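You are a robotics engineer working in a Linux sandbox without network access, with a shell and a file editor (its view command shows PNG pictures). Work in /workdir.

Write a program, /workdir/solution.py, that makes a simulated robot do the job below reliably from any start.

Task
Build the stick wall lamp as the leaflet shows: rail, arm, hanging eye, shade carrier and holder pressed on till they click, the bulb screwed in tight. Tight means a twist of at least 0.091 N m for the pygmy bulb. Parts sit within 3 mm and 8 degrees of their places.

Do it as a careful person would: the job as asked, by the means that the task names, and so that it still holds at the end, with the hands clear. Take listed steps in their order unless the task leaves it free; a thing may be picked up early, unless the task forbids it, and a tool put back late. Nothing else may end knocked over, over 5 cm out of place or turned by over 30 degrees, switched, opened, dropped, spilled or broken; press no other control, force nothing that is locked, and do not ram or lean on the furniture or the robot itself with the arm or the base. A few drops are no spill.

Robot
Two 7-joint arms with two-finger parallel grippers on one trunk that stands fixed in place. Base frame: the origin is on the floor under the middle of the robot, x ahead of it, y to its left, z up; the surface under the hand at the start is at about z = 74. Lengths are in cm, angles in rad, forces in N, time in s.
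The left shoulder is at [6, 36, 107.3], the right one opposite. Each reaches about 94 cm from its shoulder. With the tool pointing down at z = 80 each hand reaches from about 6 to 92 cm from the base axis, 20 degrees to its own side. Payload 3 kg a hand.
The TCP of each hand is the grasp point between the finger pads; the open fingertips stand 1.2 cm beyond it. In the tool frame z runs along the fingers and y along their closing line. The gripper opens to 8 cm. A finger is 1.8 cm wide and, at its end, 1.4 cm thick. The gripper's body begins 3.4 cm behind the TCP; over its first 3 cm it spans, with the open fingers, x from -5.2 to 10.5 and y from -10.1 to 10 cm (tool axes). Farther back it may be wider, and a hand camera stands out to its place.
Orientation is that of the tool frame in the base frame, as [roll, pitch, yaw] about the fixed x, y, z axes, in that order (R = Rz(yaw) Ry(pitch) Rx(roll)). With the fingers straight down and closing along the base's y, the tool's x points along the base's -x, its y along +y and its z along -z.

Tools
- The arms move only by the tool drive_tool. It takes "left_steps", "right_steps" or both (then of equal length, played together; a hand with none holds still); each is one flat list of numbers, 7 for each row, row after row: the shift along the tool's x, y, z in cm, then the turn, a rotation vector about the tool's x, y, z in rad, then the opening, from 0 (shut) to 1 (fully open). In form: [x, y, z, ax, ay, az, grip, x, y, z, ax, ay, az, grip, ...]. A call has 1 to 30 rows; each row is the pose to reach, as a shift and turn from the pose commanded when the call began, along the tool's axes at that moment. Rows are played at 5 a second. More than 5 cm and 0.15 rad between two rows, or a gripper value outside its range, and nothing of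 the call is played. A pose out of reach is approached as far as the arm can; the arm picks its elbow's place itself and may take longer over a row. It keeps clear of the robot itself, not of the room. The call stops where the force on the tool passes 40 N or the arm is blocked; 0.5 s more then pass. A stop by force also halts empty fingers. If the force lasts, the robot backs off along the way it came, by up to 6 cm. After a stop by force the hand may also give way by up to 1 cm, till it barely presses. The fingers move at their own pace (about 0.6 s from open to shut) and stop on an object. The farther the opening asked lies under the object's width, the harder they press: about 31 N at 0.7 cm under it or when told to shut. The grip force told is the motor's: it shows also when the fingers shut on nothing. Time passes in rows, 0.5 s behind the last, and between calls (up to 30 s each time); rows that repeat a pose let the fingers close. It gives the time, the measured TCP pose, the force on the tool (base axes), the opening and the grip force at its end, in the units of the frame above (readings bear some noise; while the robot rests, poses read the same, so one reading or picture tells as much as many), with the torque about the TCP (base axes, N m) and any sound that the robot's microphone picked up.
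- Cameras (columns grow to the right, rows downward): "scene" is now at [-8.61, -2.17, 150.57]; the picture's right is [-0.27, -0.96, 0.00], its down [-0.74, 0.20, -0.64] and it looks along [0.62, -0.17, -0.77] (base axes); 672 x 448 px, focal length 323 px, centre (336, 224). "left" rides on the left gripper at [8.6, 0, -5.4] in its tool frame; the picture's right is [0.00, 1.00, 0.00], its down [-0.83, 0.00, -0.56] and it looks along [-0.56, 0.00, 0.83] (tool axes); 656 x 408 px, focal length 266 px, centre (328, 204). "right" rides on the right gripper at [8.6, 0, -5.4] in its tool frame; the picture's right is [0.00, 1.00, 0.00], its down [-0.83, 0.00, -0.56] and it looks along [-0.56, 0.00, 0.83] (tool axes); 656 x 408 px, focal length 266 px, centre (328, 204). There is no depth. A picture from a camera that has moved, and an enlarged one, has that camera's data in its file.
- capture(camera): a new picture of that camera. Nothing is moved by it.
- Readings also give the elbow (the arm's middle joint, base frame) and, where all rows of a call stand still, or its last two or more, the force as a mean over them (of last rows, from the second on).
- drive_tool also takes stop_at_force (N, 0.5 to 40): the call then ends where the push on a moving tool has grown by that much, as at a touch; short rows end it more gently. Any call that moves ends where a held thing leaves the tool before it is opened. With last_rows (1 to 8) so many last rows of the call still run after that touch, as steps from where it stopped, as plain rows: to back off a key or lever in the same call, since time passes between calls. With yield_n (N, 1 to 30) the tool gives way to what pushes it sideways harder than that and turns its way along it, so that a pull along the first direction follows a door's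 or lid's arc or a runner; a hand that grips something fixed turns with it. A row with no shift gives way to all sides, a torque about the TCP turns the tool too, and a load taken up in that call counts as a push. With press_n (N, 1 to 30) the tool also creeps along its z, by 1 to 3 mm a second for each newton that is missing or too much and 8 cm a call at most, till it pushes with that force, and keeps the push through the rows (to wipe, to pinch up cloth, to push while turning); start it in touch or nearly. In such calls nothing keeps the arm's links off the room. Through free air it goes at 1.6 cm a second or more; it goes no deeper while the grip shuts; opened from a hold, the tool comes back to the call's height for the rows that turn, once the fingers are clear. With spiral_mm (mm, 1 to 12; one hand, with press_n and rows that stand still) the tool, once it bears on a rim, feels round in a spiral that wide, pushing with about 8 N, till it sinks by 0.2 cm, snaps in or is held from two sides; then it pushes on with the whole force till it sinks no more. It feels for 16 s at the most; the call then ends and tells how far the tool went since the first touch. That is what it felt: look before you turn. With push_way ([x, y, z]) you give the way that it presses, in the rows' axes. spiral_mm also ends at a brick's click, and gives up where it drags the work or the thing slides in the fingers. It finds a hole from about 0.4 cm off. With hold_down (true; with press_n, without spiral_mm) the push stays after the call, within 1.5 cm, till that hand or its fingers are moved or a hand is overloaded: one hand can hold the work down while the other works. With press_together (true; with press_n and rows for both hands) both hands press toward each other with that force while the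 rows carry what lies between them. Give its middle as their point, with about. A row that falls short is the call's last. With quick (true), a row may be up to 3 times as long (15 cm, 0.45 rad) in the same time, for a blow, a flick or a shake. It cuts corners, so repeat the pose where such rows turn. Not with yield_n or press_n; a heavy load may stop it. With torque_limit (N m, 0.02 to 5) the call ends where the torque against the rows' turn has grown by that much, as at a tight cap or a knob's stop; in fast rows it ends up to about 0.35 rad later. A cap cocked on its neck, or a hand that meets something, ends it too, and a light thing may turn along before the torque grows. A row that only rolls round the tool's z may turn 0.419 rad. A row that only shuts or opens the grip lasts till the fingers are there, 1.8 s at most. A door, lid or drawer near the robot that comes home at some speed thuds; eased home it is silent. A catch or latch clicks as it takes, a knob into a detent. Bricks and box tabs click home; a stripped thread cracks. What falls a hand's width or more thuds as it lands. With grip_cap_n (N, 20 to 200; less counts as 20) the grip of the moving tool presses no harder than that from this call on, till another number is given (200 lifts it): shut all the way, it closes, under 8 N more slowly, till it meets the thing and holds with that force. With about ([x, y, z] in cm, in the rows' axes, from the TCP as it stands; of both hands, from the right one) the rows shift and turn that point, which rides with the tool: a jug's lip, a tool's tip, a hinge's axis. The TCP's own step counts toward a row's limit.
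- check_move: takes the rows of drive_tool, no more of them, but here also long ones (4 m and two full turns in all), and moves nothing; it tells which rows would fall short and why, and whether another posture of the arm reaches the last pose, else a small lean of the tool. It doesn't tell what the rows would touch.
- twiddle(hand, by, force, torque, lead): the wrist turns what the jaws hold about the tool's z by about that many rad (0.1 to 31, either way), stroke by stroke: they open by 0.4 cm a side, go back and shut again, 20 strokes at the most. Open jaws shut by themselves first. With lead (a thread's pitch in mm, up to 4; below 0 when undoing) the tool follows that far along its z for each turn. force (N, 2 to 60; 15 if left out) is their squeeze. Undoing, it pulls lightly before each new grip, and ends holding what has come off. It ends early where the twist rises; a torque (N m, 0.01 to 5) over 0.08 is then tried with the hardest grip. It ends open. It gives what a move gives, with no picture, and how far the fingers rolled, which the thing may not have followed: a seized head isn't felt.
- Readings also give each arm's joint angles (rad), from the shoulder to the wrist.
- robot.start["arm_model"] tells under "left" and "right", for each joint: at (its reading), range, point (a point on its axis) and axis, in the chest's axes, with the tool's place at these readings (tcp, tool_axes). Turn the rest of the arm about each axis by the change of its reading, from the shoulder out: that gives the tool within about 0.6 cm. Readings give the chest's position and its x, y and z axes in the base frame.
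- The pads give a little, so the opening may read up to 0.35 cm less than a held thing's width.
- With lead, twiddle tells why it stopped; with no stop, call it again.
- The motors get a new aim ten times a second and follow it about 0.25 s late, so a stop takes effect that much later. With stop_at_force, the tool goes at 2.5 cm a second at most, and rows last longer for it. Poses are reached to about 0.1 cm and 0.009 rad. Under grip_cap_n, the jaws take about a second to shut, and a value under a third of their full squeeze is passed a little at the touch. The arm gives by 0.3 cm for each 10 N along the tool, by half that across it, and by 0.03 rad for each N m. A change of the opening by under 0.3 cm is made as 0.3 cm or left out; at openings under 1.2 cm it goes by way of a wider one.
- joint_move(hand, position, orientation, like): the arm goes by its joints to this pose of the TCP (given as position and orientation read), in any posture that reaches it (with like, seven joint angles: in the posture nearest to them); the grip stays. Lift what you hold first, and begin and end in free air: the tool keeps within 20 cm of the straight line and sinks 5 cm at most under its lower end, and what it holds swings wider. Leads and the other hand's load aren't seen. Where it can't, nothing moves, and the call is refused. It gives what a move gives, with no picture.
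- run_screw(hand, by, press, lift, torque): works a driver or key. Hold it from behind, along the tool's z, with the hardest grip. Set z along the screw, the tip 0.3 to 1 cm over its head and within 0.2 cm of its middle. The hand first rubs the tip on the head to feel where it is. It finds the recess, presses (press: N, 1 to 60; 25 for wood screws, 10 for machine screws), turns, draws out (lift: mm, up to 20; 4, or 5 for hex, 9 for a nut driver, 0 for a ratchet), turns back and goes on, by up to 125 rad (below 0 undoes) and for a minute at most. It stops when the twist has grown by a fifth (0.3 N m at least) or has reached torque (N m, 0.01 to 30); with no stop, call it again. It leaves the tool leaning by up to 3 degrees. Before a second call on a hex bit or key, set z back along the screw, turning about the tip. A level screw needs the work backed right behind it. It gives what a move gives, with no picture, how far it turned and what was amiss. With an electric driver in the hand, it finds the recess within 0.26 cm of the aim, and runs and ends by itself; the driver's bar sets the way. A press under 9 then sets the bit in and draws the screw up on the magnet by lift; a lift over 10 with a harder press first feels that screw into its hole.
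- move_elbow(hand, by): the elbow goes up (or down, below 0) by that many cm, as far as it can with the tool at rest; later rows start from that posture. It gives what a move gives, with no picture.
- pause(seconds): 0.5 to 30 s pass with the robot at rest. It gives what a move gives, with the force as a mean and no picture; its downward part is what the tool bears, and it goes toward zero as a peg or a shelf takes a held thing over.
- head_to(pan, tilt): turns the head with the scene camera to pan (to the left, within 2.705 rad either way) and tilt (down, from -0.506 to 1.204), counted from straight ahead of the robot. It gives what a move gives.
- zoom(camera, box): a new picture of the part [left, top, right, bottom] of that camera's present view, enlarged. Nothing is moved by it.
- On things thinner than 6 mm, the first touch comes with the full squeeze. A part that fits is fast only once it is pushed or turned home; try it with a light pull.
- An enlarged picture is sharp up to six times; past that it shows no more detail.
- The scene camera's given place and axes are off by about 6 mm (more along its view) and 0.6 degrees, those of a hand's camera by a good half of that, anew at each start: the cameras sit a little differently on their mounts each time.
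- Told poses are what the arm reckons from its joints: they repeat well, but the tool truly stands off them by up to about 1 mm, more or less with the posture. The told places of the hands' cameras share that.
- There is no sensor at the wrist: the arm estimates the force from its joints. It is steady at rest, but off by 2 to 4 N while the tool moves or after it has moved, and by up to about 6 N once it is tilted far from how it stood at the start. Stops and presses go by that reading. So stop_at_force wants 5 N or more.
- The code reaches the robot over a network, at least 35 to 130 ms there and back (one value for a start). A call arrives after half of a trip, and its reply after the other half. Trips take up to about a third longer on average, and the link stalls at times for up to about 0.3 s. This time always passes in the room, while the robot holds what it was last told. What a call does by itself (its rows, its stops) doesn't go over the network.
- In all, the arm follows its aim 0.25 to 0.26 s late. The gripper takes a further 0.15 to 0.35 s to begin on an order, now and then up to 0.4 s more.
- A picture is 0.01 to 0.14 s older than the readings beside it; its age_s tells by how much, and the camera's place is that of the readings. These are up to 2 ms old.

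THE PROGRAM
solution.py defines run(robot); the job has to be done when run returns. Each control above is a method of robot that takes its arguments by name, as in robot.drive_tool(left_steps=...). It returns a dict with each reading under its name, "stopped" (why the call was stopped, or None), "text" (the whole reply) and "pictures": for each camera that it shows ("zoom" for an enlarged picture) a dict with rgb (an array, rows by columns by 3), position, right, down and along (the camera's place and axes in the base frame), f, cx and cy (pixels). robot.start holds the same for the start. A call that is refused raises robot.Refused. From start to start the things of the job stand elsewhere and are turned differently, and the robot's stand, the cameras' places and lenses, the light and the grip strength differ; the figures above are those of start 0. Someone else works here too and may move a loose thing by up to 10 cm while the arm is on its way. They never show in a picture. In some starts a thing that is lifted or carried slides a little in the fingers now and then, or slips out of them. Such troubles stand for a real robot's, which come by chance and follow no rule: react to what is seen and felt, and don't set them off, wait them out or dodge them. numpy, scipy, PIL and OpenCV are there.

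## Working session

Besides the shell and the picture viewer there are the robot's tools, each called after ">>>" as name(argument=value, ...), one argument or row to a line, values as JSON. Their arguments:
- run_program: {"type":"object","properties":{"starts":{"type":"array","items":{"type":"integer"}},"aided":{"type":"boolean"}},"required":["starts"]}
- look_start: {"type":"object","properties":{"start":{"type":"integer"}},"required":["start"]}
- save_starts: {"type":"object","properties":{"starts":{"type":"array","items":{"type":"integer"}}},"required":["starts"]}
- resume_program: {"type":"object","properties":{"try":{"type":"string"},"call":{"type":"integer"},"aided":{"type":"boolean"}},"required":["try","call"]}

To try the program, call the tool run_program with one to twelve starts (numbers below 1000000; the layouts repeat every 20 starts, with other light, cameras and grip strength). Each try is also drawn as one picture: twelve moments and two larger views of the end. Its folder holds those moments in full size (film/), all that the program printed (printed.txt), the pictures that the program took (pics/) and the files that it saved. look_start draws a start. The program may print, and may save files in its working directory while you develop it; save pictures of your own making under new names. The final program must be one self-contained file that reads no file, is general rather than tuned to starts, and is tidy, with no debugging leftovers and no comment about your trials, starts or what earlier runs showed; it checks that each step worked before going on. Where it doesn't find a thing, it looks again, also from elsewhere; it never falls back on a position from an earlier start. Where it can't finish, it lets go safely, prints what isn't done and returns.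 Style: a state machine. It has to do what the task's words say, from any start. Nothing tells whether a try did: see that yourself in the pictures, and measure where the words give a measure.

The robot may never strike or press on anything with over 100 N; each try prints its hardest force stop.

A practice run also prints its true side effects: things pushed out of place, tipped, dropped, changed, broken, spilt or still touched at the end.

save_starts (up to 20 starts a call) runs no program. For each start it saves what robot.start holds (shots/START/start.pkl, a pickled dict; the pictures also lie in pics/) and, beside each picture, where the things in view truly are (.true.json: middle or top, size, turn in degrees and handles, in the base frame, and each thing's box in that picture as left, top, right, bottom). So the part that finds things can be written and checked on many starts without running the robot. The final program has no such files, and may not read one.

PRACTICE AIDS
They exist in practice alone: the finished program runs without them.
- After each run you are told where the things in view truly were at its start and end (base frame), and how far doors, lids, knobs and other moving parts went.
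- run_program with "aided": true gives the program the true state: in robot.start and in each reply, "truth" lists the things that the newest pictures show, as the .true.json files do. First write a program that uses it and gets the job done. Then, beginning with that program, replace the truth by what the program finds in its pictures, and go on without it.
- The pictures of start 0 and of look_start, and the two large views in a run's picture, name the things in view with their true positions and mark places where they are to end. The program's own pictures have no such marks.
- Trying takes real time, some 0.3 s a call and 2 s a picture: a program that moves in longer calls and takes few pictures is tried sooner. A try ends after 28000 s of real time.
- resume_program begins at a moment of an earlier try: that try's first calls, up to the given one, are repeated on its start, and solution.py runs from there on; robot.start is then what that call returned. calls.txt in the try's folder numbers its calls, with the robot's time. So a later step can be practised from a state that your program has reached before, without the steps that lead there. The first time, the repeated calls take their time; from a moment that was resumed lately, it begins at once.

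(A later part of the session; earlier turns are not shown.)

```bash
cd /workdir && cat src/e_hand.py src/e_plan.py
```

```text
# ---------------------------------------------------------------------------- the hands

DOWN = pose(turn=(0, PI, 0))
OPEN = 8.0


class Trouble(Exception):
    """Something did not go as planned."""


def tool_pose(point, yaw, pitch=0.0):
    """Fingers down, the camera looking along the yaw; pitch swings the camera's sight downward."""
    return flat(*point, yaw) @ pose(turn=(0, pitch, 0)) @ DOWN


class Link:
    """The robot's controls, with the newest readings and the number of joints that were heard to click and still hold."""

    def __init__(self, robot):
        self.robot, self.readings, self.clicks = robot, dict(robot.start), 0

    def __call__(self, control, **arguments):
        try:
            reply = getattr(self.robot, control)(**arguments)
        except self.robot.Refused as refusal:
            raise Trouble(f"{control} was refused: {refusal}") from refusal
        if "left_position" in reply:
            self.readings = reply
        heard = str(reply.get("heard"))
        self.clicks += heard.count("snap") - heard.count("pop")
        return reply

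    def settle(self):
        self("pause", seconds=0.6)


class Arm:
    """An arm's joints, to tell which poses (in the base frame) it holds with ease."""

    def __init__(self, start, side):
        model = start["arm_model"][side]
        chest = axes_at(start["chest position"], *unit(np.array(start["chest axes"])[1:]))
        self.rest = np.array(model["at"])
        self.axes, self.points = unit(np.array(model["axis"]) @ chest[:3, :3].T), apply(chest, model["point"])
        self.tool = chest @ axes_at(model["tcp"], *unit(np.array(model["tool_axes"])[1:]))
        self.low, self.high = np.array(model["range"]).T + [[0.04], [-0.04]]
        self.low[3] = 0.5       # the arm never stretches quite straight
        self.easy = np.r_[self.rest[:6], (self.low[6] + self.high[6]) / 2]

    def forward(self, angles):
        """For rows of joint angles: the tool's poses, and the joints' axes and places."""
        m, step = np.tile(np.eye(4), (2, len(angles), 1, 1))
        axes, points = [], []
        for axis, point, turn in zip(self.axes, self.points, (angles - self.rest).T):
            axes.append(m[:, :3, :3] @ axis)
            points.append(m[:, :3, :3] @ point + m[:, :3, 3])
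            step[:, :3, :3] = Rotation.from_rotvec(np.outer(turn, axis)).as_matrix()
            step[:, :3, 3] = point - step[:, :3, :3] @ point
            m = m @ step
        return m @ self.tool, np.stack(axes, 1), np.stack(points, 1)

    def solve(self, goals):
        """Joint angles for the goals, and their strain: about 1 at ease, infinite out of reach."""
        angles = np.tile(self.easy, (len(goals), 1))
        for weight in np.r_[np.full(30, 0.1), np.zeros(8)]:
            tools, axes, points = self.forward(angles)
            turn = Rotation.from_matrix(goals[:, :3, :3] @ tools[:, :3, :3].transpose(0, 2, 1)).as_rotvec()
            miss = np.c_[(goals - tools)[:, :3, 3] / 30, turn][..., None]
            rates = np.concatenate([np.cross(axes, tools[:, None, :3, 3] - points) / 30, axes], 2)
            tight = np.exp((self.low - angles) / 0.25) - np.exp((angles - self.high) / 0.25)
            pull = weight * (0.5 * (self.easy - angles) + 3 * tight)[..., None]
            back = rates.transpose(0, 2, 1)
            step = (pull + rates @ np.linalg.solve(back @ rates + 0.003 * np.eye(6), miss - back @ pull))[..., 0]
            step /= np.maximum(1, np.abs(step).max(1, keepdims=True) / 0.3)
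            angles = (angles + step).clip(self.low, self.high)
        strain = 4 * np.abs(tight).sum(1) + 0.15 * ((angles - self.easy) ** 2).sum(1)
        return angles, np.where(np.abs(miss).max((1, 2)) < 0.01, strain, np.inf)


class Hand:
    def __init__(self, link, side, scene):
        self.link, self.side, self.scene = link, side, scene
        self.arm = Arm(link.readings, side)
        self.sign = 1 if side == "left" else -1
        self.partner = None
        self.board = np.eye(4)       # the board in the base frame, as this arm reckons
        self.offset = np.eye(4)      # the camera's true pose against its told one
        self.aim = self.reading()    # the pose last commanded, in the base frame
        self.opening = self.gap
        self.load = None             # what it holds, as a body in the tool frame
        picture = link.readings["pictures"][side]
        self.mount = inverse(self.aim) @ camera_pose(picture)
        self.lens = {key: picture[key] for key in ("rgb", "f", "cx", "cy")}

    # ---- readings

    def reading(self):
        m = pose(self.link.readings[self.side + "_position"])
        m[:3, :3] = Rotation.from_euler("xyz", self.link.readings[self.side + "_orientation"]).as_matrix()
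        return m

    @property
    def tool(self):
        return inverse(self.board) @ self.reading()

    @property
    def held(self):
        """The pose of what it holds."""
        return self.tool @ self.load.pose

    @property
    def gap(self):
        return self.link.readings[self.side + "_finger_gap"]

    @property
    def angles(self):
        return np.array(self.link.readings[self.side + "_joint angles"])

    @property
    def push(self):
        """The force with which the tool bears down."""
        return self.link.readings[self.side + "_force"][2]

    def body(self):
        return Body(hand_shape(self.gap), self.tool)

    def swing(self, tool):
        """The tool's yaw from this hand's middle posture, counted outward."""
        middle = PI / 2 - 0.6 * self.sign
        across = tool[:3, 1]
        return -self.sign * ((np.arctan2(-across[0], across[1]) - middle + PI) % (2 * PI) - PI)

    def solve(self, goals):
        return self.arm.solve(self.board @ np.reshape(goals, (-1, 4, 4)))

    def strain(self, goals):
        return self.solve(goals)[1] if len(goals) else np.zeros(0)

    # ---- plain moves

    def rows(self, steps):
        return [float(x) for step in steps for x in (*step, np.clip(self.opening / OPEN, 0, 1))]

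    def play(self, steps, **options):
        """Plays rows, given as vectors from the commanded pose, and keeps track of that pose."""
        reply = self.link("drive_tool", **{self.side + "_steps": self.rows(steps)}, **options)
        self.aim = self.reading() if reply["stopped"] else self.aim @ from_vector(steps[-1])
        if self.load and ("left the tool" in str(reply["stopped"]) or self.gap < 0.08):
            self.scene.last_seen, self.load = self.held[:3, 3], None
            raise Trouble(f"the {self.scene.kind.name} slipped out of the {self.side} hand")
        return reply

    def move(self, goal, speed=3.0, **options):
        """Goes straight to a pose, gently at both ends, at about `speed` cm a row."""
        while True:
            way = to_vector(inverse(self.aim) @ self.board @ goal)
            count = max(1, int(np.ceil(max(np.linalg.norm(way[:3]) / speed, np.linalg.norm(way[3:]) / 0.09))))
            shares = (1 - np.cos(np.linspace(0, PI, min(count, 29) + 2)[1:])) / 2 * min(1, 29 / count)
            reply = self.play(np.outer(shares, way), **options)
            if reply["stopped"] or count <= 29:
                break
        distance, angle = apart(self.aim, self.reading())
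        self.aim = between(self.aim, self.reading(), 1.0 if distance > 0.15 or angle > 0.015 else 0.3)
        return reply

    def go(self, goal, speed=3.0):
        """A move through free air, which has to arrive."""
        for _ in range(2):
            stopped = self.move(goal, speed)["stopped"]
            distance, angle = apart(self.tool, goal)
            if stopped:
                raise Trouble(f"the {self.side} hand was stopped: {stopped}")
            if distance < 0.3 and angle < 0.03:
                return
        raise Trouble(f"the {self.side} hand fell short by {distance:.1f} cm and {angle:.2f} rad")

    def feel(self, shift, force, pace=0.25):
        """Shifts the tool along the board's axes till it meets the force.  Tells whether it did."""
        way = np.r_[(inverse(self.aim) @ self.board)[:3, :3] @ shift, 0, 0, 0]
        count = int(np.clip(np.ceil(np.linalg.norm(shift) / pace), 1, 30))
        return bool(self.play(np.outer(np.arange(1, count + 1) / count, way), stop_at_force=force)["stopped"])

    def creep(self, goal):
        """Goes the last bit of a way by feel.  Tells how far short of the goal it met something twice."""
        for _ in range(2):
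            if not self.feel(goal[:3, 3] - self.tool[:3, 3], 8, 0.4):
                return 0.0
        return apart(goal, self.tool)[0]

    def relax(self):
        """Takes back whatever the tool is pushed beyond where it stands."""
        if apart(self.aim, self.reading())[0] > 0.15:
            self.play(np.outer((0.4, 0.8, 1), to_vector(inverse(self.aim) @ self.reading())))

    def set_gap(self, gap, squeeze=200):
        self.opening = min(gap, OPEN)
        self.play(np.zeros((2, 6)), grip_cap_n=squeeze)

    def let_go(self, room=0.4):
        self.load = None
        self.set_gap(self.gap + 2 * room)

    def reaches(self, *goals):
        steps = [to_vector(inverse(self.aim) @ self.board @ goal) for goal in goals]
        reply = self.link("check_move", **{self.side + "_steps": self.rows(steps)})
        return not reply.get(self.side + " hand would fall short")

    # ---- ways round the things on the board

    def room_check(self, margin):
        """A function that tells whether the hand and its load keep a distance on a straight way."""
        points = hand_points(self.gap)
        if self.load:
            points = np.vstack([points, apply(self.load.pose, surface_points(self.load.shape.corners))])
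        bodies, partner = self.scene.bodies(), [self.partner.body()]
        if self.partner.load:
            partner.append(Body(self.partner.load.shape, self.partner.held))

        def room(at):
            cloud = apply(at, points)
            return min(clearance(cloud, bodies, margin + 0.1), distance_to(cloud, partner, margin + 1.1) - 1)

        def free(a, b, least=None):
            least = min(room(a), 0.6) - 0.4 if least is None else least
            count = 2 + int(apart(a, b)[0] + 12 * apart(a, b)[1])
            return all(room(between(a, b, share)) > least for share in np.linspace(0, 1, count))

        return free

    def route(self, goal, margin):
        """Stops on a way up, across and down, as low as the things about allow; None if there is none."""
        start, free = self.tool, self.room_check(margin)
        halfway = []
        if apart(start, goal)[1] > 1.5:
            middle = (self.angles + self.solve(goal)[0]) / 2
            halfway = [inverse(self.board) @ self.arm.forward(middle)[0][0]]
        for height in np.arange(max(start[2, 3], goal[2, 3]), 50, 1.5):
            stops = [raised(end, height - end[2, 3]) for end in (start, *halfway, goal)]
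            if halfway:
                stops[1][:3, 3] = (stops[0] + stops[2])[:3, 3] / 2
            if all(free(a, b, margin) for a, b in zip(stops, stops[1:])):
                return [*stops, goal] if free(start, stops[0]) and free(stops[-1], goal, 0.2) else None
        return None

    def follow(self, stops):
        for stop in stops:
            if apart(stop, self.tool)[0] > 0.3 or apart(stop, self.tool)[1] > 0.02:
                self.go(stop, 2.0 if stop is stops[-1] else 3.0)

    def travel_to_any(self, goals, margin=2.0):
        """Goes to the first of the goals that can be reached, and tells which that is; else None."""
        goals = list(goals)
        for goal, strain in zip(goals, self.strain(goals)):
            stops = self.route(goal, margin) if strain < np.inf else None
            if stops and self.reaches(*stops):
                self.follow(stops)
                return goal
        return None

    def travel(self, goal, margin=2.0):
        stops = self.route(goal, margin)
        if not stops or not self.reaches(*stops):
            raise Trouble(f"no free way for the {self.side} hand")
        self.follow(stops)

    def park(self):
        """Goes high to its own side, by its joints if the wrist has flipped over."""
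        goal = tool_pose((-26 * self.sign, -4, 32), PI / 2 - 0.6 * self.sign)
        if self.travel_to_any([goal]) is not None and abs(self.angles[4]) < 1.8:
            return
        self.move(raised(self.tool, max(0, 38 - self.tool[2, 3])), 1.0, stop_at_force=12)
        if self.tool[2, 3] < 30:
            raise Trouble(f"the {self.side} hand cannot rise")
        high = self.board @ raised(goal, 6)
        self.link("joint_move", hand=self.side, position=high[:3, 3].tolist(), like=self.solve(raised(goal, 6))[0][0].tolist(),
                  orientation=Rotation.from_matrix(high[:3, :3]).as_euler("xyz").tolist())
        self.aim = self.reading()

    # ---- the camera

    def facing(self, point, distance, yaw, pitch):
        """The tool pose at which the camera has the point in the middle of its picture."""
        tool = tool_pose((0, 0, 0), yaw, pitch)
        tool[:3, 3] = point - apply(tool @ self.mount, (0, 0, distance))
        return tool

    def look_down_on(self, point, turn, pitch):
        """Takes the camera to a place high over a point, about as asked.  Tells whether there was one."""
        tallest = max([apply(b.pose, b.shape.bounds())[:, 2].max() for b in self.scene.bodies()], default=0)
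        distance = 29 + max(0, tallest - 12)
        changes = ((0, 1), (0.2, 1), (0.2, 0.7), (0.4, 1), (0.4, 0.7), (-0.2, 1), (-0.2, 0.7))
        goals = [self.facing(point, distance, PI / 2 + turn * share * self.sign, pitch - less) for less, share in changes]
        if self.travel_to_any(goals) is None:
            return False
        self.link.settle()
        return True

    def view(self, picture):
        fingers = Body(Shape(blanks=palm_boxes()[:2] + finger_boxes(self.gap)), self.tool)
        return View(picture, inverse(self.board) @ camera_pose(picture) @ self.offset, [fingers, self.partner.body()])

    def look(self, points):
        """An enlarged picture that takes in these points."""
        whole = View(self.lens, self.tool @ self.mount @ self.offset)
        pixels = whole.project(np.asarray(points, float))[0].clip(0, whole.size)
        half = whole.size / 2 * np.clip((np.ptp(pixels, axis=0) / whole.size).max(), 1 / 6, 1)
        centre = ((pixels.min(0) + pixels.max(0)) / 2).clip(half, whole.size - half)
        corners = [int(round(x)) for x in (*(centre - half), *(centre + half))]
        return self.view(self.link("zoom", camera=self.side, box=corners)["pictures"]["zoom"])

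    def look_round(self, points):
        """Enlarged pictures of the points from several sides."""
        return [self.look(points) for turn, pitch in ((0.0, 0.0), (0.9, 0.1), (-0.5, 0.6), (-1.5, 0.0))
                if self.look_down_on(points.mean(0), turn, pitch)]

    def scan(self):
        """Wide views of this hand's half of the board, which also calibrate its camera."""
        told, views, misfit = [], [], np.inf
        for x, turn, pitch in ((23, 0.0, 0.0), (23, 0.8, 0.15), (13, -0.5, 0.6), (18, -1.4, 0.1)):
            if self.look_down_on((-x * self.sign, 0, 0), turn, pitch):
                picture = self.link("capture", camera=self.side)["pictures"][self.side]
                view = self.view(picture)
                if register(view, rough=not views):
                    told.append(camera_pose(picture))
                    views.append(view)
                    self.board, self.offset, misfit = calibrate(told, [v.camera for v in views], self.board)
        log('calib', self.side, len(views), to_vector(self.board), to_vector(self.offset), misfit)
        if len(views) < 3 or misfit > 12:
            raise Trouble("the board's grid was not made out")
        return views


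# ---------------------------------------------------------------------------- choosing grasps

STAND_OFF = 13.0     # from how far a hand comes straight in to a part that the other one holds


@dataclass(eq=False)
class Grasp:
    pose: np.ndarray     # the tool in the part's frame
    width: float         # the fingers' gap on the part
    opening: float       # their gap before
    cost: float = 0.0


@dataclass(eq=False)
class Hold:
    """A hand that has the part in a grasp, with the part at a pose."""
    hand: Hand
    grasp: Grasp
    at: np.ndarray
    cost: float = 0.0

    @property
    def tool(self):
        return self.at @ self.grasp.pose


@dataclass(eq=False)
class Plan:
    """How a part is picked up and put in; if the hands differ, where one gives it to the other.

    Without a seat the part is only laid where there is more room."""
    pick: Hold
    seat: Hold = None
    meeting: np.ndarray = None


def closing_lines(item):
    """Directions across a round part's axis, the first of them level."""
    up = item.pose[2, :3]
    first = np.arctan2(up[0], -up[1]) if abs(up[2]) < 0.98 else PI / 2
    return [np.array([np.cos(t), np.sin(t), 0]) for t in first + np.arange(8) * PI / 8]


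def fitting_grasps(item):
    """The grasps in which a part can be put into its place."""
    kind = item.kind
    first = np.arctan2(*closing_lines(item)[0][1::-1]) - PI / 2 if kind.round else 0.0
    return [Grasp(tool_pose(grip, first + 2 * PI * k / kind.sides, lean), kind.width,
                  min(OPEN, kind.width + 2 * kind.room), 1.5 * abs(lean) + 2 * lean ** 2 + 2.5 * (rank > 0))
            for rank, grip in enumerate(kind.grips) for k in range(kind.sides) for lean in span(kind.lean, 0.15)]


def other_grasps(item):
    """Grasps from above at those of the part's pinches that lie about level."""
    shape, up = item.kind.shape, item.pose[2, :3]
    outline = shape.at[::max(1, len(shape.at) // 300)]
    palm, grasps = Shape(blanks=palm_boxes(0.3)), []
    pinches = [(point, side * unit(np.array(line, float)), width) for point, given, width in item.kind.pinches
               for line in (closing_lines(item) if given is None else [given]) for side in (1, -1)]
    for point, line, width in pinches:
        if abs(line @ up) > 0.6:
            continue
        for lean, aside, depth in itertools.product(span(0.9, 0.3), (0, 0.5, -0.5), (0, 0.45, 0.8, 1.05)):
            tool = axes_at(point, line, -up) @ pose(turn=lean * Y) @ pose((aside, 0, -depth))
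            local = apply(inverse(tool), outline)
            beside = (np.abs(local[:, 0]) < 1.1) & (local[:, 2] < 1.2) & (np.abs(local[:, 1]) > width / 2 + 0.2)
            if not beside.any() and not palm.holds(local).any():
                cost = 1 + 1.5 * depth ** 2 + abs(aside)
                grasps += [Grasp(tool, width, min(OPEN, width + spare), cost + 1 / spare) for spare in (1.2, 0.6)]
    return grasps


def tightness(grasp, way, bodies):
    """A cost for how closely the open hand passes things at these tool poses; infinite if it would meet them.

    The fingertips may come down to what the part lies on."""
    room = 1.3
    for tool in way:
        if clearance(apply(raised(tool, 0.22), finger_points(grasp.opening)), bodies, 0.2) < 0.14:
            return np.inf
        room = clearance(apply(tool, PALM_POINTS), bodies, room)
        if room < 0.05:
            return np.inf
    return 3 * (1.3 - room)


def feasible(holds, way, bodies):
    """Those of the holds that have room along a way and are within reach, cheapest first."""
    costs = {}
    for hold in holds:
        key = (hold.grasp.opening, *hold.tool.round(2).ravel())
        if key not in costs:
            costs[key] = tightness(hold.grasp, way(hold.tool), bodies)
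        hold.cost += hold.grasp.cost + costs[key] + 0.25 * abs(hold.hand.swing(hold.tool) - 0.8)
    for hand in {hold.hand for hold in holds}:
        mine = [hold for hold in holds if hold.hand is hand and hold.cost < np.inf]
        for hold, strain in zip(mine, hand.strain([hold.tool for hold in mine])):
            hold.cost += 0.3 * strain
    return sorted((hold for hold in holds if hold.cost < np.inf), key=lambda hold: hold.cost)


def picks(hands, item, grasps):
    bodies = hands[0].scene.bodies(item)
    holds = [Hold(hand, grasp, item.pose, 2.0 * (hand.sign * item.pose[0, 3] > 0) + 2 * (1 + down))
             for grasp in grasps for down in [(item.pose @ grasp.pose)[2, 2]] if down < -0.45 for hand in hands]
    return feasible(holds, lambda tool: [backed(tool, back) for back in (0, 2, 4.5)], bodies)


def seats(hands, item, grasps):
    scene = hands[0].scene
    homes = scene.homes()
    holds = [Hold(hand, grasp, min(homes, key=lambda home: abs(hand.swing(home @ grasp.pose) - 0.8)))
             for grasp in grasps for hand in hands]
    return feasible(holds, lambda tool: [raised(tool, up) for up in (0, 2, 4)], scene.bodies(item))


def pass_each_other(a, b):
    """Whether either hand can come and go while the other holds the part."""
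    if a.pose[:3, 2] @ b.pose[:3, 2] > 0.3:
        return False
    for moving, still in ((a, b), (b, a)):
        other = [Body(hand_shape(still.width), still.pose)]
        for back in (0, 1.5, 3, 6, 9):
            if distance_to(apply(backed(moving.pose, back), hand_points(moving.opening)), other, 0.3) < 0.25:
                return False
    return True


def meetings(giver, taker, shape):
    """Poses of the part over the board at which both hands hold it with ease, the best first."""
    turns = Rotation.random(1500, random_state=0).as_matrix()
    giving, taking = (turns @ hold.grasp.pose[:3, 2] for hold in (giver, taker))
    uncrossed = giver.hand.sign * unit(giving - taking)[:, 0] > 0.5
    turns = turns[(giving[:, 2] < 0.1) & (taking[:, 2] < 0.1) & uncrossed]
    places = lattice((-17, -4, 15), (-7,), (15, 22, 32))
    poses = np.tile(np.eye(4), (len(places), len(turns), 1, 1))
    poses[..., :3, :3] = turns
    poses[..., :3, 3] = places[:, None] - turns @ shape.middle
    poses = poses.reshape(-1, 4, 4)
    if not len(poses):
        return
    solved = [hold.hand.solve(poses @ hold.grasp.pose) for hold in (giver, taker)]
    cost = solved[0][1] + solved[1][1] + 0.15 * poses[:, 2, 3]
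    bodies = giver.hand.scene.bodies()

    def has_room(hold, angles, at):
        tools = [backed(at @ hold.grasp.pose, back) for back in (0, STAND_OFF / 2, STAND_OFF)]
        joints = apply(inverse(hold.hand.board), hold.hand.arm.forward(angles[None])[2][0, 3:])
        return (all(clearance(apply(tool, hand_points(OPEN)), bodies, 2.6) > 2.5 for tool in tools)
                and clearance(joints, bodies, 10) > 9 and hold.hand.strain(tools[-1:])[0] < np.inf)

    for k in np.argsort(cost)[:min(150, np.isfinite(cost).sum())]:
        if all(has_room(hold, angles[k], poses[k]) for hold, (angles, _) in zip((giver, taker), solved)):
            yield poses[k]


def direct_plans(picking, seating):
    by_grasp = {(seat.hand, seat.grasp): seat for seat in seating}
    plans = [Plan(pick, by_grasp[pick.hand, pick.grasp]) for pick in picking if (pick.hand, pick.grasp) in by_grasp]
    return sorted(plans, key=lambda plan: plan.pick.cost + plan.seat.cost + 0.4 * apart(plan.pick.at, plan.seat.at)[1])


def relay_plans(picking, seating, shape):
    """Plans in which one hand picks the part up and the other takes it over."""
    pairs = sorted(((pick, seat) for pick in picking for seat in seating if pick.hand is not seat.hand),
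                   key=lambda pair: pair[0].cost + pair[1].cost)
    passing = (pair for pair in pairs[:20000] if pass_each_other(pair[0].grasp, pair[1].grasp))
    for pick, seat in itertools.islice(passing, 12):
        for meeting in itertools.islice(meetings(pick, seat, shape), 2):
            yield Plan(pick, seat, meeting)




def plans(hands, item):
    """The ways to go on with a part, the simplest first."""
    fitting = fitting_grasps(item)
    picking, seating = picks(hands, item, fitting), seats(hands, item, fitting)
    yield from direct_plans(picking, seating)[:12]
    picking = sorted(picking + picks(hands, item, other_grasps(item)), key=lambda pick: pick.cost)
    yield from relay_plans(picking, seating, item.kind.shape)
    yield from map(Plan, picking[:12])


def open_places(hand, attitude):
    """Holds in which a hand lays what it has on the board in this attitude, those with most room first."""
    shape, bodies = hand.load.shape, hand.scene.bodies()
    grasp = Grasp(inverse(hand.load.pose), hand.gap, min(OPEN, hand.gap + 0.8))
    rest = pose(-apply(attitude, shape.middle)) @ attitude
    rest = raised(rest, -apply(rest, np.vstack(shape.corners))[:, 2].min())
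    outline, holds = surface_points(shape.corners, 2.0), []
    for x, y, yaw in lattice(span(28, 4), np.arange(-9, 7, 3), span(PI - 0.1, PI / 4)):
        at = flat(x, y, 0, yaw) @ rest
        points = apply(at, outline)
        room = min(distance_to(points, bodies, 6.0), (BOARD + 2 - np.abs(points[:, :2])).min())
        if room > 2.5 and abs(hand.swing(at @ grasp.pose) - 0.8) < 0.8:
            holds.append(Hold(hand, grasp, at, 0.1 * apart(at, hand.held)[0] - room))
    return feasible(holds, lambda tool: [backed(tool, back) for back in (0, 4)], bodies)
```

```bash
cd /workdir && sed -n 1,300p src/f_job.py
```

```text
# ---------------------------------------------------------------------------- the job

PATIENCE = 8            # setbacks that are put up with in one step
BULB_STEP = [kind for kind, _ in STEPS].index(BULB)
BULB_TURN = 9.2         # how far it turns till it is tight
BULB_PITCH = 2.8        # of its thread, in mm
BULB_TWIST = 0.2        # N m, with a margin over what counts as tight


class Job:
    """The state machine.  Each state is a method that returns the next one."""

    def __init__(self, robot):
        self.link, self.scene = Link(robot), Scene()
        self.hands = [Hand(self.link, side, self.scene) for side in ("left", "right")]
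        self.hands[0].partner, self.hands[1].partner = self.hands[::-1]
        self.worker = self.hands[0]
        self.item = self.plan = None
        self.views = []                       # the newest wide views
        self.missed = []                      # tool poses at which the present part was not got
        self.setbacks = [0] * (len(STEPS) + 1)
        self.rounds = 0                       # attempts at what is being done just now
        self.clicks = 0                       # those heard before the present part came to its place
        self.screwed, self.tight = 0.0, False

    def run(self):
        state = self.survey
        while state:
            try:
                state = state()
            except (Trouble, ValueError, LookupError) as trouble:
                print(f"Setback: {trouble}")
                self.setbacks[len(self.scene.placed)] += 1
                state = self.recover if self.troubles <= PATIENCE else self.give_up

    # ---- helpers

    @property
    def kind(self):
        return self.scene.kind

    @property
    def troubles(self):
        return self.setbacks[len(self.scene.placed)]

    def once_more(self, limit, reason):
        self.rounds += 1
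        if self.rounds > limit:
            self.rounds = 0
            raise Trouble(reason)

    def sight_board(self):
        return find_board(self.link("capture", camera="scene")["pictures"]["scene"])

    def scan(self):
        self.views = []
        for hand in self.hands:
            if not hand.load:
                hand.partner.park()
                self.views += hand.scan()

    def find_lamp(self, volume):
        found = max(find_standing(self.views, volume, self.scene.lamp, 0, (0, PI)), key=lambda f: f[0], default=None)
        if found is None:
            raise Trouble("the back plate was not found")
        self.scene.plate = found[1].pose

    def post(self, hand, region, busy=()):
        """Takes a hand to its own side of a region, to watch it, clear of the other one at these poses."""
        spot = region.mean(0)
        points, others = hand_points(hand.gap), [Body(hand_shape(OPEN), tool) for tool in busy]
        rise = 0.45 if spot[2] < 8 else 0.22
        asides = np.roll((0.55, 0.3, 0.8, 0.0), -self.troubles)
        goals = [hand.facing(spot, distance, PI / 2 - hand.sign * (PI / 2 - aside), rise + lift - 0.97)
                 for distance, aside, lift in itertools.product((25, 30, 34), asides, (0, 0.2))]
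        bodies = self.scene.bodies()
        free = [goal for goal in goals
                if clearance(apply(goal, points), bodies) > 2.5 and distance_to(apply(goal, points), others, 6) > 4]
        return hand.travel_to_any(free) is not None

    def grip(self, hand, grasp, at):
        """Closes the fingers on the part, which they centre and square between them."""
        hand.set_gap(0, self.kind.squeeze)
        log('gap', hand.gap, 'for', grasp.width)
        if hand.gap < 0.08 or abs(hand.gap - grasp.width) > 0.3:
            raise Trouble(f"the fingers did not close on the {self.kind.name}")
        off = to_vector(inverse(hand.tool) @ at @ grasp.pose) * (1, 0, 1, 0, 1, 0)
        hand.load = Body(self.kind.shape, from_vector(off) @ inverse(grasp.pose))
        self.worker = hand

    def onward(self):
        """The state that goes on with the part in hand."""
        seat = self.plan.seat
        return self.set_down if seat is None else self.carry if seat.hand is self.worker else self.hand_over

    def next_task(self):
        loose = BULB_STEP in self.scene.placed and not self.tight
        return self.steady if loose else self.approach if self.scene.undone else self.review

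    def twist(self, by):
        """Turns the bulb.  Tells whether it was the twist that ended this."""
        hand = self.worker
        reply = self.link("twiddle", hand=hand.side, by=by, force=15, torque=BULB_TWIST, lead=np.sign(by) * BULB_PITCH)
        log('twiddle', reply['stopped'], reply['fingers rolled'], reply['strokes'], hand.tool[:3, 3], self.link.readings['left_force'], self.link.readings['right_force'])
        hand.aim, hand.opening = hand.reading(), hand.gap
        self.screwed = max(0.0, self.screwed + np.sign(by) * abs(reply["fingers rolled"]))
        return "twist" in str(reply["stopped"])

    def look_at(self, points):
        self.link.settle()
        return self.worker.look(points), self.worker.partner.look(points)

    def fit_lamp(self, views, about, fixed, shape=None):
        """Fits the lamp, and lays the second view to the first by it."""
        lamp = self.scene.fit_lamp(views, 0.6, about, fixed, shape)
        views[1].play = (0.15, 0.15, 0.15, 0.003, 0.003, 0.003)
        refine(views, [lamp], fixed, (0.25, 0.15, 0.1))
        views[1].play = (0,) * 6
        return lamp

    def fit_load(self, views, fixed):
        """Fits the held part, which may have slid and swung between the fingers, and spun if it is round."""
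        kind, tool, held = self.kind, self.worker.tool, self.worker.held
        axes = axes_at(tool[:3, 3], tool[:3, 1], (held if kind.round else tool)[:3, 2])
        play = (1, 0.1, 1, 0.01 if kind.round else 0.004, 0.3, 0.3 if kind in (HOLDER, SHADE) else 0.003)
        body = Body(kind.shape, held, play, axes)
        best = locate(views, body, (0.6, 0, 0.6, 0, 0.12, 0), fixed)
        if best.support < 0.55:
            best = max(best, locate(views, body, (1.5, 0, 1.5, 0, 0.6, 0), fixed), key=lambda fit: fit.evidence)
        if kind is HOLDER:
            best = locate(views, best, (0, 0, 0, 0, 0, PI / 4), fixed)
        return best

    def measure(self):
        """Finds where the held part and the lamp are, from the pictures of both hands."""
        hand, scene = self.worker, self.scene
        foot = apply(hand.held, hand.load.shape.bounds().clip(None, (9, 9, 4)))
        views = self.look_at(np.vstack([scene.fit_region(), foot]))
        lamp = self.fit_lamp(views, scene.home[:3, 3], [Body(hand.load.shape, hand.held)])
        held = self.fit_load(views, [lamp])
        views[1].play = (0.05, 0.05, 0.05, 0.002, 0.002, 0.002)
        refine(views, [lamp, held], (), (0.1, 0.07, 0.05))
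        show(self.kind.name, views, [lamp, held])
        log('measure: slid', to_vector(inverse(hand.tool) @ held.pose @ inverse(hand.load.pose)), 'sup %.2f/%.0f' % (held.support, held.seen), 'lamp', to_vector(lamp.pose), 'sup %.2f/%.0f' % (lamp.support, lamp.seen))
        if min(held.support, lamp.support) < SURE:
            raise Trouble(f"the {self.kind.name} and the lamp were not both made out")
        hand.load.pose, scene.plate = inverse(hand.tool) @ held.pose, lamp.pose

    def seat_pose(self):
        """The tool pose that has the held part in its place."""
        seat = self.plan.seat
        homes = [home @ inverse(self.worker.load.pose) for home in self.scene.homes()]
        return min(homes, key=lambda tool: apart(tool, seat.tool)[1])

    def offset(self):
        """Where the held part stands from its place."""
        held = self.worker.held
        return to_vector(inverse(self.scene.nearest_home(held)) @ held)

    def note_placed(self, at):
        scene = self.scene
        step = scene.undone[0]
        scene.note(step, inverse(scene.plate) @ scene.nearest_home(at))
        self.rounds = 0
        return step

    def inspect(self, views, steps):
        """How far the parts of these steps stand from their places; None for one that does not show there."""
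        scene = self.scene
        rest = scene.built(set(scene.placed) - set(steps))
        parts = [Body(STEPS[step][0].shape, scene.plate @ scene.placed[step]) for step in steps]
        lamp = self.fit_lamp(views, parts[0].pose[:3, 3], parts, rest)
        if lamp.support < SURE:
            raise Trouble("the lamp was not made out")
        scene.plate = lamp.pose
        homes = [scene.plate @ scene.placed[step] for step in steps]
        parts = [Body(part.shape, home, (0.3, 0.1, 0.5, 0.1, 0.05, 0.03), home) for part, home in zip(parts, homes)]
        for k, step in enumerate(steps):
            ranges = (0.2, 0, 0.4, 0.18, 0, 0) if STEPS[step][0] is BRACE else (0.2, 0.2, 0.8, 0, 0, 0)
            parts[k] = locate(views, parts[k], ranges, [lamp, *parts[:k], *parts[k + 1:]])
        show('inspect', views, [lamp, *parts])
        log('inspect', *[(to_vector(inverse(h) @ p.pose), '%.2f/%.0f' % (p.support, p.seen)) for h, p in zip(homes, parts)], 'lamp', to_vector(lamp.pose)[[0, 1, 5]], '%.2f' % lamp.support)
        return [to_vector(inverse(home) @ part.pose) if part.support > SURE else None for home, part in zip(homes, parts)]

    def undo(self, step):
        self.scene.last_seen = apply(self.scene.plate, STEPS[step][1])
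        self.scene.note(step, None)
        raise Trouble(f"the {STEPS[step][0].name} does not sit in its place")

    def withdraw(self, hand):
        """Takes a hand back by feel till it is clear of the things and of the other hand."""
        hand.relax()
        if not hand.load and hand.opening < hand.gap - 0.1:
            hand.let_go()
        for _ in range(5):
            if hand.room_check(2.0)(hand.tool, hand.tool, 2.0):
                break
            hand.move(raised(hand.tool, 3) if hand.load else backed(hand.tool, 3), 1.0, stop_at_force=12)

    # ---- states: finding things

    def survey(self):
        """Finds the board, calibrates the hand cameras, and finds the plate and the parts on their stands."""
        board = self.sight_board()
        for pan in (0.0, -0.5, 0.5):
            if board is None:
                self.link("head_to", pan=pan, tilt=0.85)
                board = self.sight_board()
        if board is None:
            for hand in self.hands:
                hand.move(inverse(hand.board) @ pose((-4, 5 * hand.sign, 5)) @ hand.reading(), stop_at_force=10)
            raise Trouble("the board was not found")
        for hand in self.hands:
            hand.board = board
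        self.scan()
        scene, volume = self.scene, carve(self.views)
        self.find_lamp(volume)
        found = [(merit, Item(kind, fit.pose, True)) for kind in dict(STEPS) for merit, fit in
                 find_standing(self.views, volume, kind.stored, kind.stand_z, (0, PI) if kind.turns == 1 else (0,))]
        for _, item in sorted(found, key=lambda option: -option[0]):
            if scene.lacks(item.kind) and distance_to(apply(item.pose, [item.kind.shape.middle]), scene.bodies(), 2) > 1:
                scene.items.append(item)
        return self.approach

    def recover(self):
        """Frees the hands from whatever they were at."""
        self.link.settle()
        if self.scene.plate is None:
            return self.survey
        for hand in sorted(self.hands, key=lambda hand: hand.load is not None):
            self.withdraw(hand)
        return self.search

    def search(self):
        """Looks the board over again, and forgets the parts that are not where they were."""
        scene, board = self.scene, self.sight_board()
        if board is not None and apart(board, self.worker.board)[0] > 3:
            for hand in self.hands:
                hand.board = board
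        self.scan()
        lamp = scene.fit_lamp(self.views, 1.0, scene.plate[:3, 3])
        log('search: lamp', to_vector(lamp.pose), '%.2f' % lamp.support)
        if lamp.support > SURE + 0.1:
            scene.plate = lamp.pose
        else:
            self.find_lamp(carve(self.views))
        if self.worker.load:
            if self.troubles > PATIENCE / 2:
                self.plan.seat = None
            return self.onward()
        for item in list(scene.items):
            fit = item.fitted(self.views, 0.5, scene.bodies(item)[-1:])
            log('  ', item.kind.name, '%.2f/%.0f' % (fit.support, fit.seen), to_vector(inverse(item.pose) @ fit.pose))
            if item.stored and fit.support > SURE:
                item.pose = fit.pose
            else:
                scene.remove(item)
        return self.next_task()

    def hunt(self):
        """Looks closely wherever the missing part may lie, from where it was last seen outward."""
        scene, kind = self.scene, self.kind
        radius, bodies, best = kind.shape.radius, scene.bodies(), None
        spots = odd_spots(self.views, bodies, scene.plate, radius, scene.last_seen)
        if np.linalg.norm((scene.last_seen - scene.home[:3, 3])[:2]) < 3:
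            spots.insert(0, scene.home[:3, 3])
        log('hunt', kind.name, scene.last_seen, np.array(spots).round(1).tolist())
        for spot in spots:
            hand, reach = self.hands[int(spot[0] > 0)], max(3.0, 0.7 * radius)
            hand.partner.park()
            views = hand.look_round(spot + square(radius + 0.7 * reach, 0, radius))
            dump('hunt', views)
            fit = find_fallen(views, kind, spot, reach, bodies) if len(views) > 1 else None
            log('  spot', spot, len(views), fit and (to_vector(fit.pose), '%.2f/%.0f' % (fit.support, fit.seen)))
            if fit is None or fit.support < CHANCE:
                continue
            views += hand.look_round(apply(fit.pose, kind.shape.bounds(0.7)))
            fit = best_twin(views, fit, bodies)
            show('hunt', views[-3:], [fit])
            log('  closer', to_vector(fit.pose), '%.2f/%.0f' % (fit.support, fit.seen))
            if fit.support > SURE and (best is None or fit.evidence > best.evidence):
                best = fit
            if best and best.support > 0.55:
                break
        if best is None:
            raise Trouble(f"the {kind.name} was not found")
        if kind is SHADE and best.pose[2, 2] < 0:
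            best.pose = best.pose @ pose(2 * kind.shape.middle, PI * X)
        distance, angle = apart(scene.nearest_home(best.pose), best.pose)
        if not kind.clicks and distance < (0.5 if kind is BULB else 0.2) and angle < (0.3 if kind is BULB else 0.07):
            self.note_placed(best.pose)
            return self.review if kind is BRACE else self.next_task()
        scene.items.append(Item(kind, best.pose, False))
        return self.approach

    # ---- states: taking a part

    def approach(self):
        """Chooses how to take the next part, goes before it and looks at it closely."""
        scene, kind = self.scene, self.kind
```

```bash
cd /workdir && sed -n 300,600p src/f_job.py
```

```text
        scene, kind = self.scene, self.kind
        log('=====', kind.name, self.link.readings['t'])
        if scene.lacks(kind):
            return self.hunt
        item = min((item for item in scene.items if item.kind is kind), key=lambda item: (item.stored, -item.pose[1, 3]))
        for plan in plans(self.hands, item):
            hand, tool, seat = plan.pick.hand, plan.pick.tool, plan.seat
            if any(apart(tool, missed)[0] < 0.4 and apart(tool, missed)[1] < 0.1 for missed in self.missed):
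                continue
            if not hand.reaches(tool):
                continue
            direct = seat is not None and seat.hand is hand
            busy = [backed(tool, 4), raised(seat.tool, kind.entry + 0.7)] if direct else []
            if not (direct and self.post(hand.partner, scene.fit_region(), busy)):
                hand.partner.park()
            hand.set_gap(plan.pick.grasp.opening)
            if hand.travel_to_any([backed(tool, 4)], 1.2) is not None:
                break
        else:
            raise Trouble(f"there is no way to take the {kind.name}")
        log('plan', describe(plan))
        self.item, self.plan, self.worker = item, plan, hand
        self.missed.append(tool)
        self.link.settle()
        view = hand.look(apply(item.pose, item.body().shape.bounds(0.8)))
        fit = item.fitted([view], 0.5, [Body(scene.lamp, scene.plate)])
        show(kind.name, [view], [fit])
        log('sight', to_vector(inverse(item.pose) @ fit.pose), '%.2f/%.0f' % (fit.support, fit.seen))
        if fit.support < SURE:
            raise Trouble(f"the {kind.name} is not where it was")
        item.pose = plan.pick.at = fit.pose
        return self.pick

    def pick(self):
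        """Takes the part and lifts it.  For a flat one the fingertips feel for what it lies on."""
        hold, item = self.plan.pick, self.item
        hand = hold.hand
        tips = apply(hold.tool, finger_points(hold.grasp.opening))[:, 2].min()
        over = tips - apply(item.pose, np.vstack(item.kind.shape.corners))[:, 2].min()
        low = not item.stored and over < 0.25
        hand.go(backed(hold.tool, 2.5))
        if hand.creep(raised(hold.tool, -over - 0.25 if low else 0)) > (0.7 if low else 0.25):
            raise Trouble(f"the fingers met something at the {self.kind.name}")
        if low:
            hand.move(raised(hand.tool, 0.06))
        log('at', to_vector(inverse(hold.tool) @ hand.tool), low, over)
        self.grip(hand, hold.grasp, item.pose)
        self.scene.remove(item)
        self.missed, self.rounds = [], 0
        hand.go(raised(hand.tool, 3.5), 1.0)
        return self.onward()

    def hand_over(self):
        """The other hand takes the part in the grasp in which it can be put in."""
        giver, grasp, meeting = self.worker, self.plan.seat.grasp, self.plan.meeting
        taker = giver.partner
        taker.set_gap(grasp.opening)
        taker.park()
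        giver.travel(meeting @ inverse(giver.load.pose), 1.0)
        taker.travel(backed(meeting @ grasp.pose, STAND_OFF), 1.0)
        for back in (5, 2.5):
            views = self.look_at(apply(giver.held, giver.load.shape.bounds(1.0)))
            held = self.fit_load(views, [])
            views[0].play = (0.1, 0.1, 0.1, 0.002, 0.002, 0.002)
            refine(views, [held], (), (0.15, 0.1, 0.06))
            show('over', views, [held])
            log('hand over', to_vector(inverse(giver.held) @ held.pose), '%.2f/%.0f' % (held.support, held.seen))
            if held.support < SURE:
                raise Trouble(f"the {self.kind.name} was not made out in the fingers")
            giver.load.pose = inverse(giver.tool) @ held.pose
            taker.go(backed(held.pose @ grasp.pose, back), 2.0)
        if taker.creep(held.pose @ grasp.pose) > 0.25:
            raise Trouble(f"the fingers met something at the {self.kind.name}")
        self.grip(taker, grasp, held.pose)
        giver.let_go(0.35)
        giver.go(backed(giver.tool, STAND_OFF), 1.5)
        giver.park()
        return self.carry

    def set_down(self):
        """Lays the part on a free piece of the board, as it lay before."""
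        hand = self.worker
        hand.partner.park()
        holds = open_places(hand, self.plan.pick.at)
        if hand.travel_to_any([raised(hold.tool, 2.5) for hold in holds[:20]], 1.0) is None:
            raise Trouble(f"there is no room to set the {self.kind.name} down")
        hand.feel(-3.5 * Z, 6)
        hand.relax()
        self.scene.last_seen = apply(hand.held, hand.load.shape.middle)
        hand.let_go()
        hand.go(backed(hand.tool, 5), 1.0)
        return self.search

    # ---- states: putting it in

    def carry(self):
        """Brings the part over its place, low for as far as the way is free."""
        hand, kind = self.worker, self.kind
        goal = raised(self.seat_pose(), kind.entry + kind.hover)
        busy = [between(hand.tool, goal, share) for share in (0, 1)]
        if not self.post(hand.partner, self.scene.fit_region(), busy):
            raise Trouble("there is no place for the watching hand")
        way = (hand.tool - goal)[:3, 3]
        if way[2] < -6 and np.linalg.norm(way[:2]) > 19:
            low = pose(np.r_[16 * unit(way[:2]), way[2]]) @ goal
            if hand.room_check(1.0)(hand.tool, low, 1.0) and hand.reaches(low):
                hand.go(low)
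        hand.travel(goal, 1.0)
        self.clicks = self.link.clicks
        return self.align

    def align(self):
        """Brings the part square and just over its place, by sight."""
        hand, kind = self.worker, self.kind
        self.once_more(7, f"the {kind.name} does not go in")
        self.measure()
        off = self.offset()
        log('off', off)
        if off[2] > kind.entry + 3:
            hand.go(raised(self.seat_pose(), off[2]), 0.5)
            hand.feel((kind.entry + 1.0 - off[2]) * Z, 6, 0.5)
            return self.align
        if off[2] < kind.entry:
            hand.go(raised(hand.tool, kind.entry + 0.5 - off[2]), 0.5)
        hand.go(raised(self.seat_pose(), kind.entry + 0.35), 0.5)
        return self.insert if np.abs(off[:2]).max() < 0.3 and np.abs(off[3:]).max() < 0.03 else self.align

    def insert(self):
        """Lowers the part till it is in its place or something stops it twice at the same height."""
        hand, kind = self.worker, self.kind
        height = np.inf
        while height - self.offset()[2] > 0.08 and self.offset()[2] > (0.2 if kind.clicks else 0.06):
            height = self.offset()[2]
            way = (self.seat_pose() - hand.tool)[:3, 3]
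            hand.feel(way + 0.2 * unit(way), 6, 0.2)
            log('in', self.offset(), hand.link.readings[hand.side + '_force'], self.link.clicks)
        if self.offset()[2] > (1.2 if kind.clicks or kind is BULB else 0.3):
            return self.align
        return self.press if kind.clicks else self.release

    def press(self):
        """Pushes in short strokes till the part is down and has clicked."""
        hand = self.worker
        rest, depth = hand.push, self.offset()[2] + 0.45
        for _ in range(8):
            error = (self.seat_pose() - hand.tool)[:2, 3]
            met = hand.feel(np.r_[0.7 * error, -depth], min(36 - hand.push + rest, 30), 0.1)
            log('press', met, self.offset(), hand.link.readings[hand.side + '_force'], self.link.clicks)
            if met or hand.push > 33 or self.link.clicks > self.clicks and self.offset()[2] < 0.2:
                break
            depth = 0.25
        hand.relax()
        return self.release if self.link.clicks > self.clicks else self.align

    def release(self):
        """Lets the part go and sees that it stays in its place."""
        hand, kind, region = self.worker, self.kind, self.scene.fit_region()
        step = self.note_placed(hand.held)
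        hand.let_go()
        hand.go(backed(hand.tool, 3.5), 1.0)
        off, = self.inspect(self.look_at(region), [step])
        if self.link.clicks <= self.clicks if kind.clicks else off is None or np.linalg.norm(off[:2]) > 0.3:
            self.undo(step)
        return self.review if kind is BRACE else self.next_task()

    def steady(self):
        """The right hand goes over the bulb; the left takes the holder, so that no joint of the lamp bears the twist."""
        scene, (hand, self.worker) = self.scene, self.hands
        barrel = apply(scene.plate, STEPS[BULB_STEP][1])
        if distance_to(barrel[None], [hand.body()], 12) < 12:
            hand.park()
        self.worker.set_gap(BULB.width + 1.6)
        self.worker.travel(tool_pose(barrel + BULB.grips[0] + 4 * Z, PI), 1.0)
        hand.set_gap(6)
        points, bodies = hand_points(hand.gap), scene.bodies()
        goals = [tool_pose(barrel, aside, -PI / 2) for aside in (0.3, 0.0, 0.45, -0.15)]
        before = hand.travel_to_any(backed(goal, 16) for goal in goals if hand.strain([goal])[0] < np.inf and all(
            clearance(apply(backed(goal, back), points), bodies) > -0.1 for back in (0, 2, 4, 8, 12)))
        if before is None:
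            raise Trouble("the holder cannot be reached from the side")
        hand.go(backed(before, -12))
        self.link.settle()
        lamp = scene.fit_lamp([hand.look(barrel + square(4, -8.5, 2.5))], 0.3, barrel)
        shift, across = apply(lamp.pose, STEPS[BULB_STEP][1]) - barrel, before[:3, 1]
        log('steady', yaw_of(before), 'shift', shift, lamp.support)
        if lamp.support < SURE:
            raise Trouble("the lamp is not where it was")
        if hand.creep(pose(across * (across @ shift)) @ backed(before, -16)) > 0.25:
            raise Trouble("the fingers met something at the holder")
        hand.set_gap(HOLDER.width + 0.7)
        hand.set_gap(0)
        if abs(hand.gap - HOLDER.width) > 0.3:
            raise Trouble("the fingers did not close on the holder")
        return self.tighten

    def tighten(self):
        """Screws the bulb in till the twist rises twice.  If that comes too early, it is backed off and begun anew."""
        hand, holding, scene = self.worker, self.worker.partner, self.scene
        barrel, clicks = apply(scene.plate, STEPS[BULB_STEP][1]), self.link.clicks
        self.link.settle()
        lamp = scene.fit_lamp([hand.look(barrel + square(4, -4, 6))], 0.3, barrel)
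        log('axis', apply(lamp.pose, STEPS[BULB_STEP][1]) - barrel, lamp.support)
        if lamp.support > SURE:
            barrel[:2] = apply(lamp.pose, STEPS[BULB_STEP][1])[:2]
        grasp = tool_pose(barrel + BULB.grips[0], PI)
        hand.go(raised(grasp, 3.5))
        if hand.creep(grasp) > 0.25:
            raise Trouble("the fingers met something at the bulb")
        hand.set_gap(0, BULB.squeeze)
        if abs(hand.gap - BULB.width) > 0.3:
            self.undo(BULB_STEP)
        stops = [self.twist(by) for by in (20, 3)]
        self.tight = all(stops) and self.screwed > 0.7 * BULB_TURN
        if all(stops) and not self.tight:
            self.twist(-self.screwed - 0.5)
        hand.set_gap(BULB.width + 1.6)
        hand.go(raised(hand.tool, 4), 1.0)
        holding.feel(-0.25 * Z, 5, 0.05)
        if self.link.clicks < clicks:
            holding.feel(-1.2 * Z, 28, 0.1)
            holding.relax()
        holding.let_go(0.3)
        holding.set_gap(6)
        holding.go(backed(holding.tool, 16), 1.5)
        if not self.tight:
            raise Trouble("the bulb is not tight")
        scene.note(BULB_STEP, raised(scene.placed[BULB_STEP], -BULB_TURN / (2 * PI) * BULB_PITCH / 10))
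        log('tight', self.screwed, self.link.clicks - clicks)
        return self.approach

    def review(self):
        """Sees that the braces stand upright in their slots."""
        scene = self.scene
        hand = self.worker = self.hands[int(scene.plate[0, 0] < 0)]
        steps = [step for step in scene.placed if STEPS[step][0] is BRACE]
        region = apply(scene.plate, box(-10, -2, -3, 3, 0, 8))
        if not self.post(hand, region):
            raise Trouble("there is no place from which to see the braces")
        leaning = False
        for step, off in zip(steps, self.inspect(self.look_at(region), steps)):
            if off is None or np.linalg.norm(off[:3]) > 0.3 or off[3] * np.sign(STEPS[step][1][1]) > 0.07:
                self.undo(step)
            leaning |= abs(off[3]) > 0.05
        return self.straighten if leaning else self.next_task() if scene.undone else self.finish

    def straighten(self):
        """Brings the fingers together about the braces, which tips one that leans outward back upright."""
        hand, scene = self.worker, self.scene
        self.once_more(3, "the braces do not stay upright")
        holds = [Hold(hand, Grasp(backed(tool_pose((x, 0, z), yaw, pitch), 0.6), 2.9, 5.0, -z), scene.plate)
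                 for x, z in ((-5.4, 4.7), (-5.9, 4.0), (-6.4, 3.4)) for yaw in (0, PI) for pitch in span(1.35, 0.15)]
        holds = feasible(holds, lambda tool: [backed(tool, back) for back in (0, 2, 4, 7)], scene.bodies())
        hand.set_gap(5.0)
        before = hand.travel_to_any([backed(hold.tool, 7) for hold in holds[:20]], 1.2)
        if before is None or hand.creep(backed(before, -7)) > 0.3:
            raise Trouble("the braces cannot be reached")
        log('straighten', to_vector(inverse(scene.plate) @ hand.tool))
        for gap in (3.8, 3.3, 2.9, 3.3, 5.0):
            hand.set_gap(gap)
        hand.go(before, 1.5)
        return self.review

    # ---- states: the end

    def finish(self):
        for hand in self.hands:
            hand.park()
        print("The lamp is built.")

    def give_up(self):
        """Puts down what is held, takes the hands clear and tells what is left."""
        steps = [lambda hand=hand: self.withdraw(hand) for hand in self.hands]
        steps += [self.set_down] * bool(self.worker.load) + [hand.park for hand in self.hands]
        for step in steps if self.scene.plate is not None else ():
            try:
                step()
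            except (Trouble, ValueError, LookupError) as trouble:
                print(f"Setback: {trouble}")
        left = [STEPS[step][0].name for step in self.scene.undone] or ["the last check of the braces"]
        print("Not done: " + ", ".join(left))


def run(robot):
    Job(robot).run()
```

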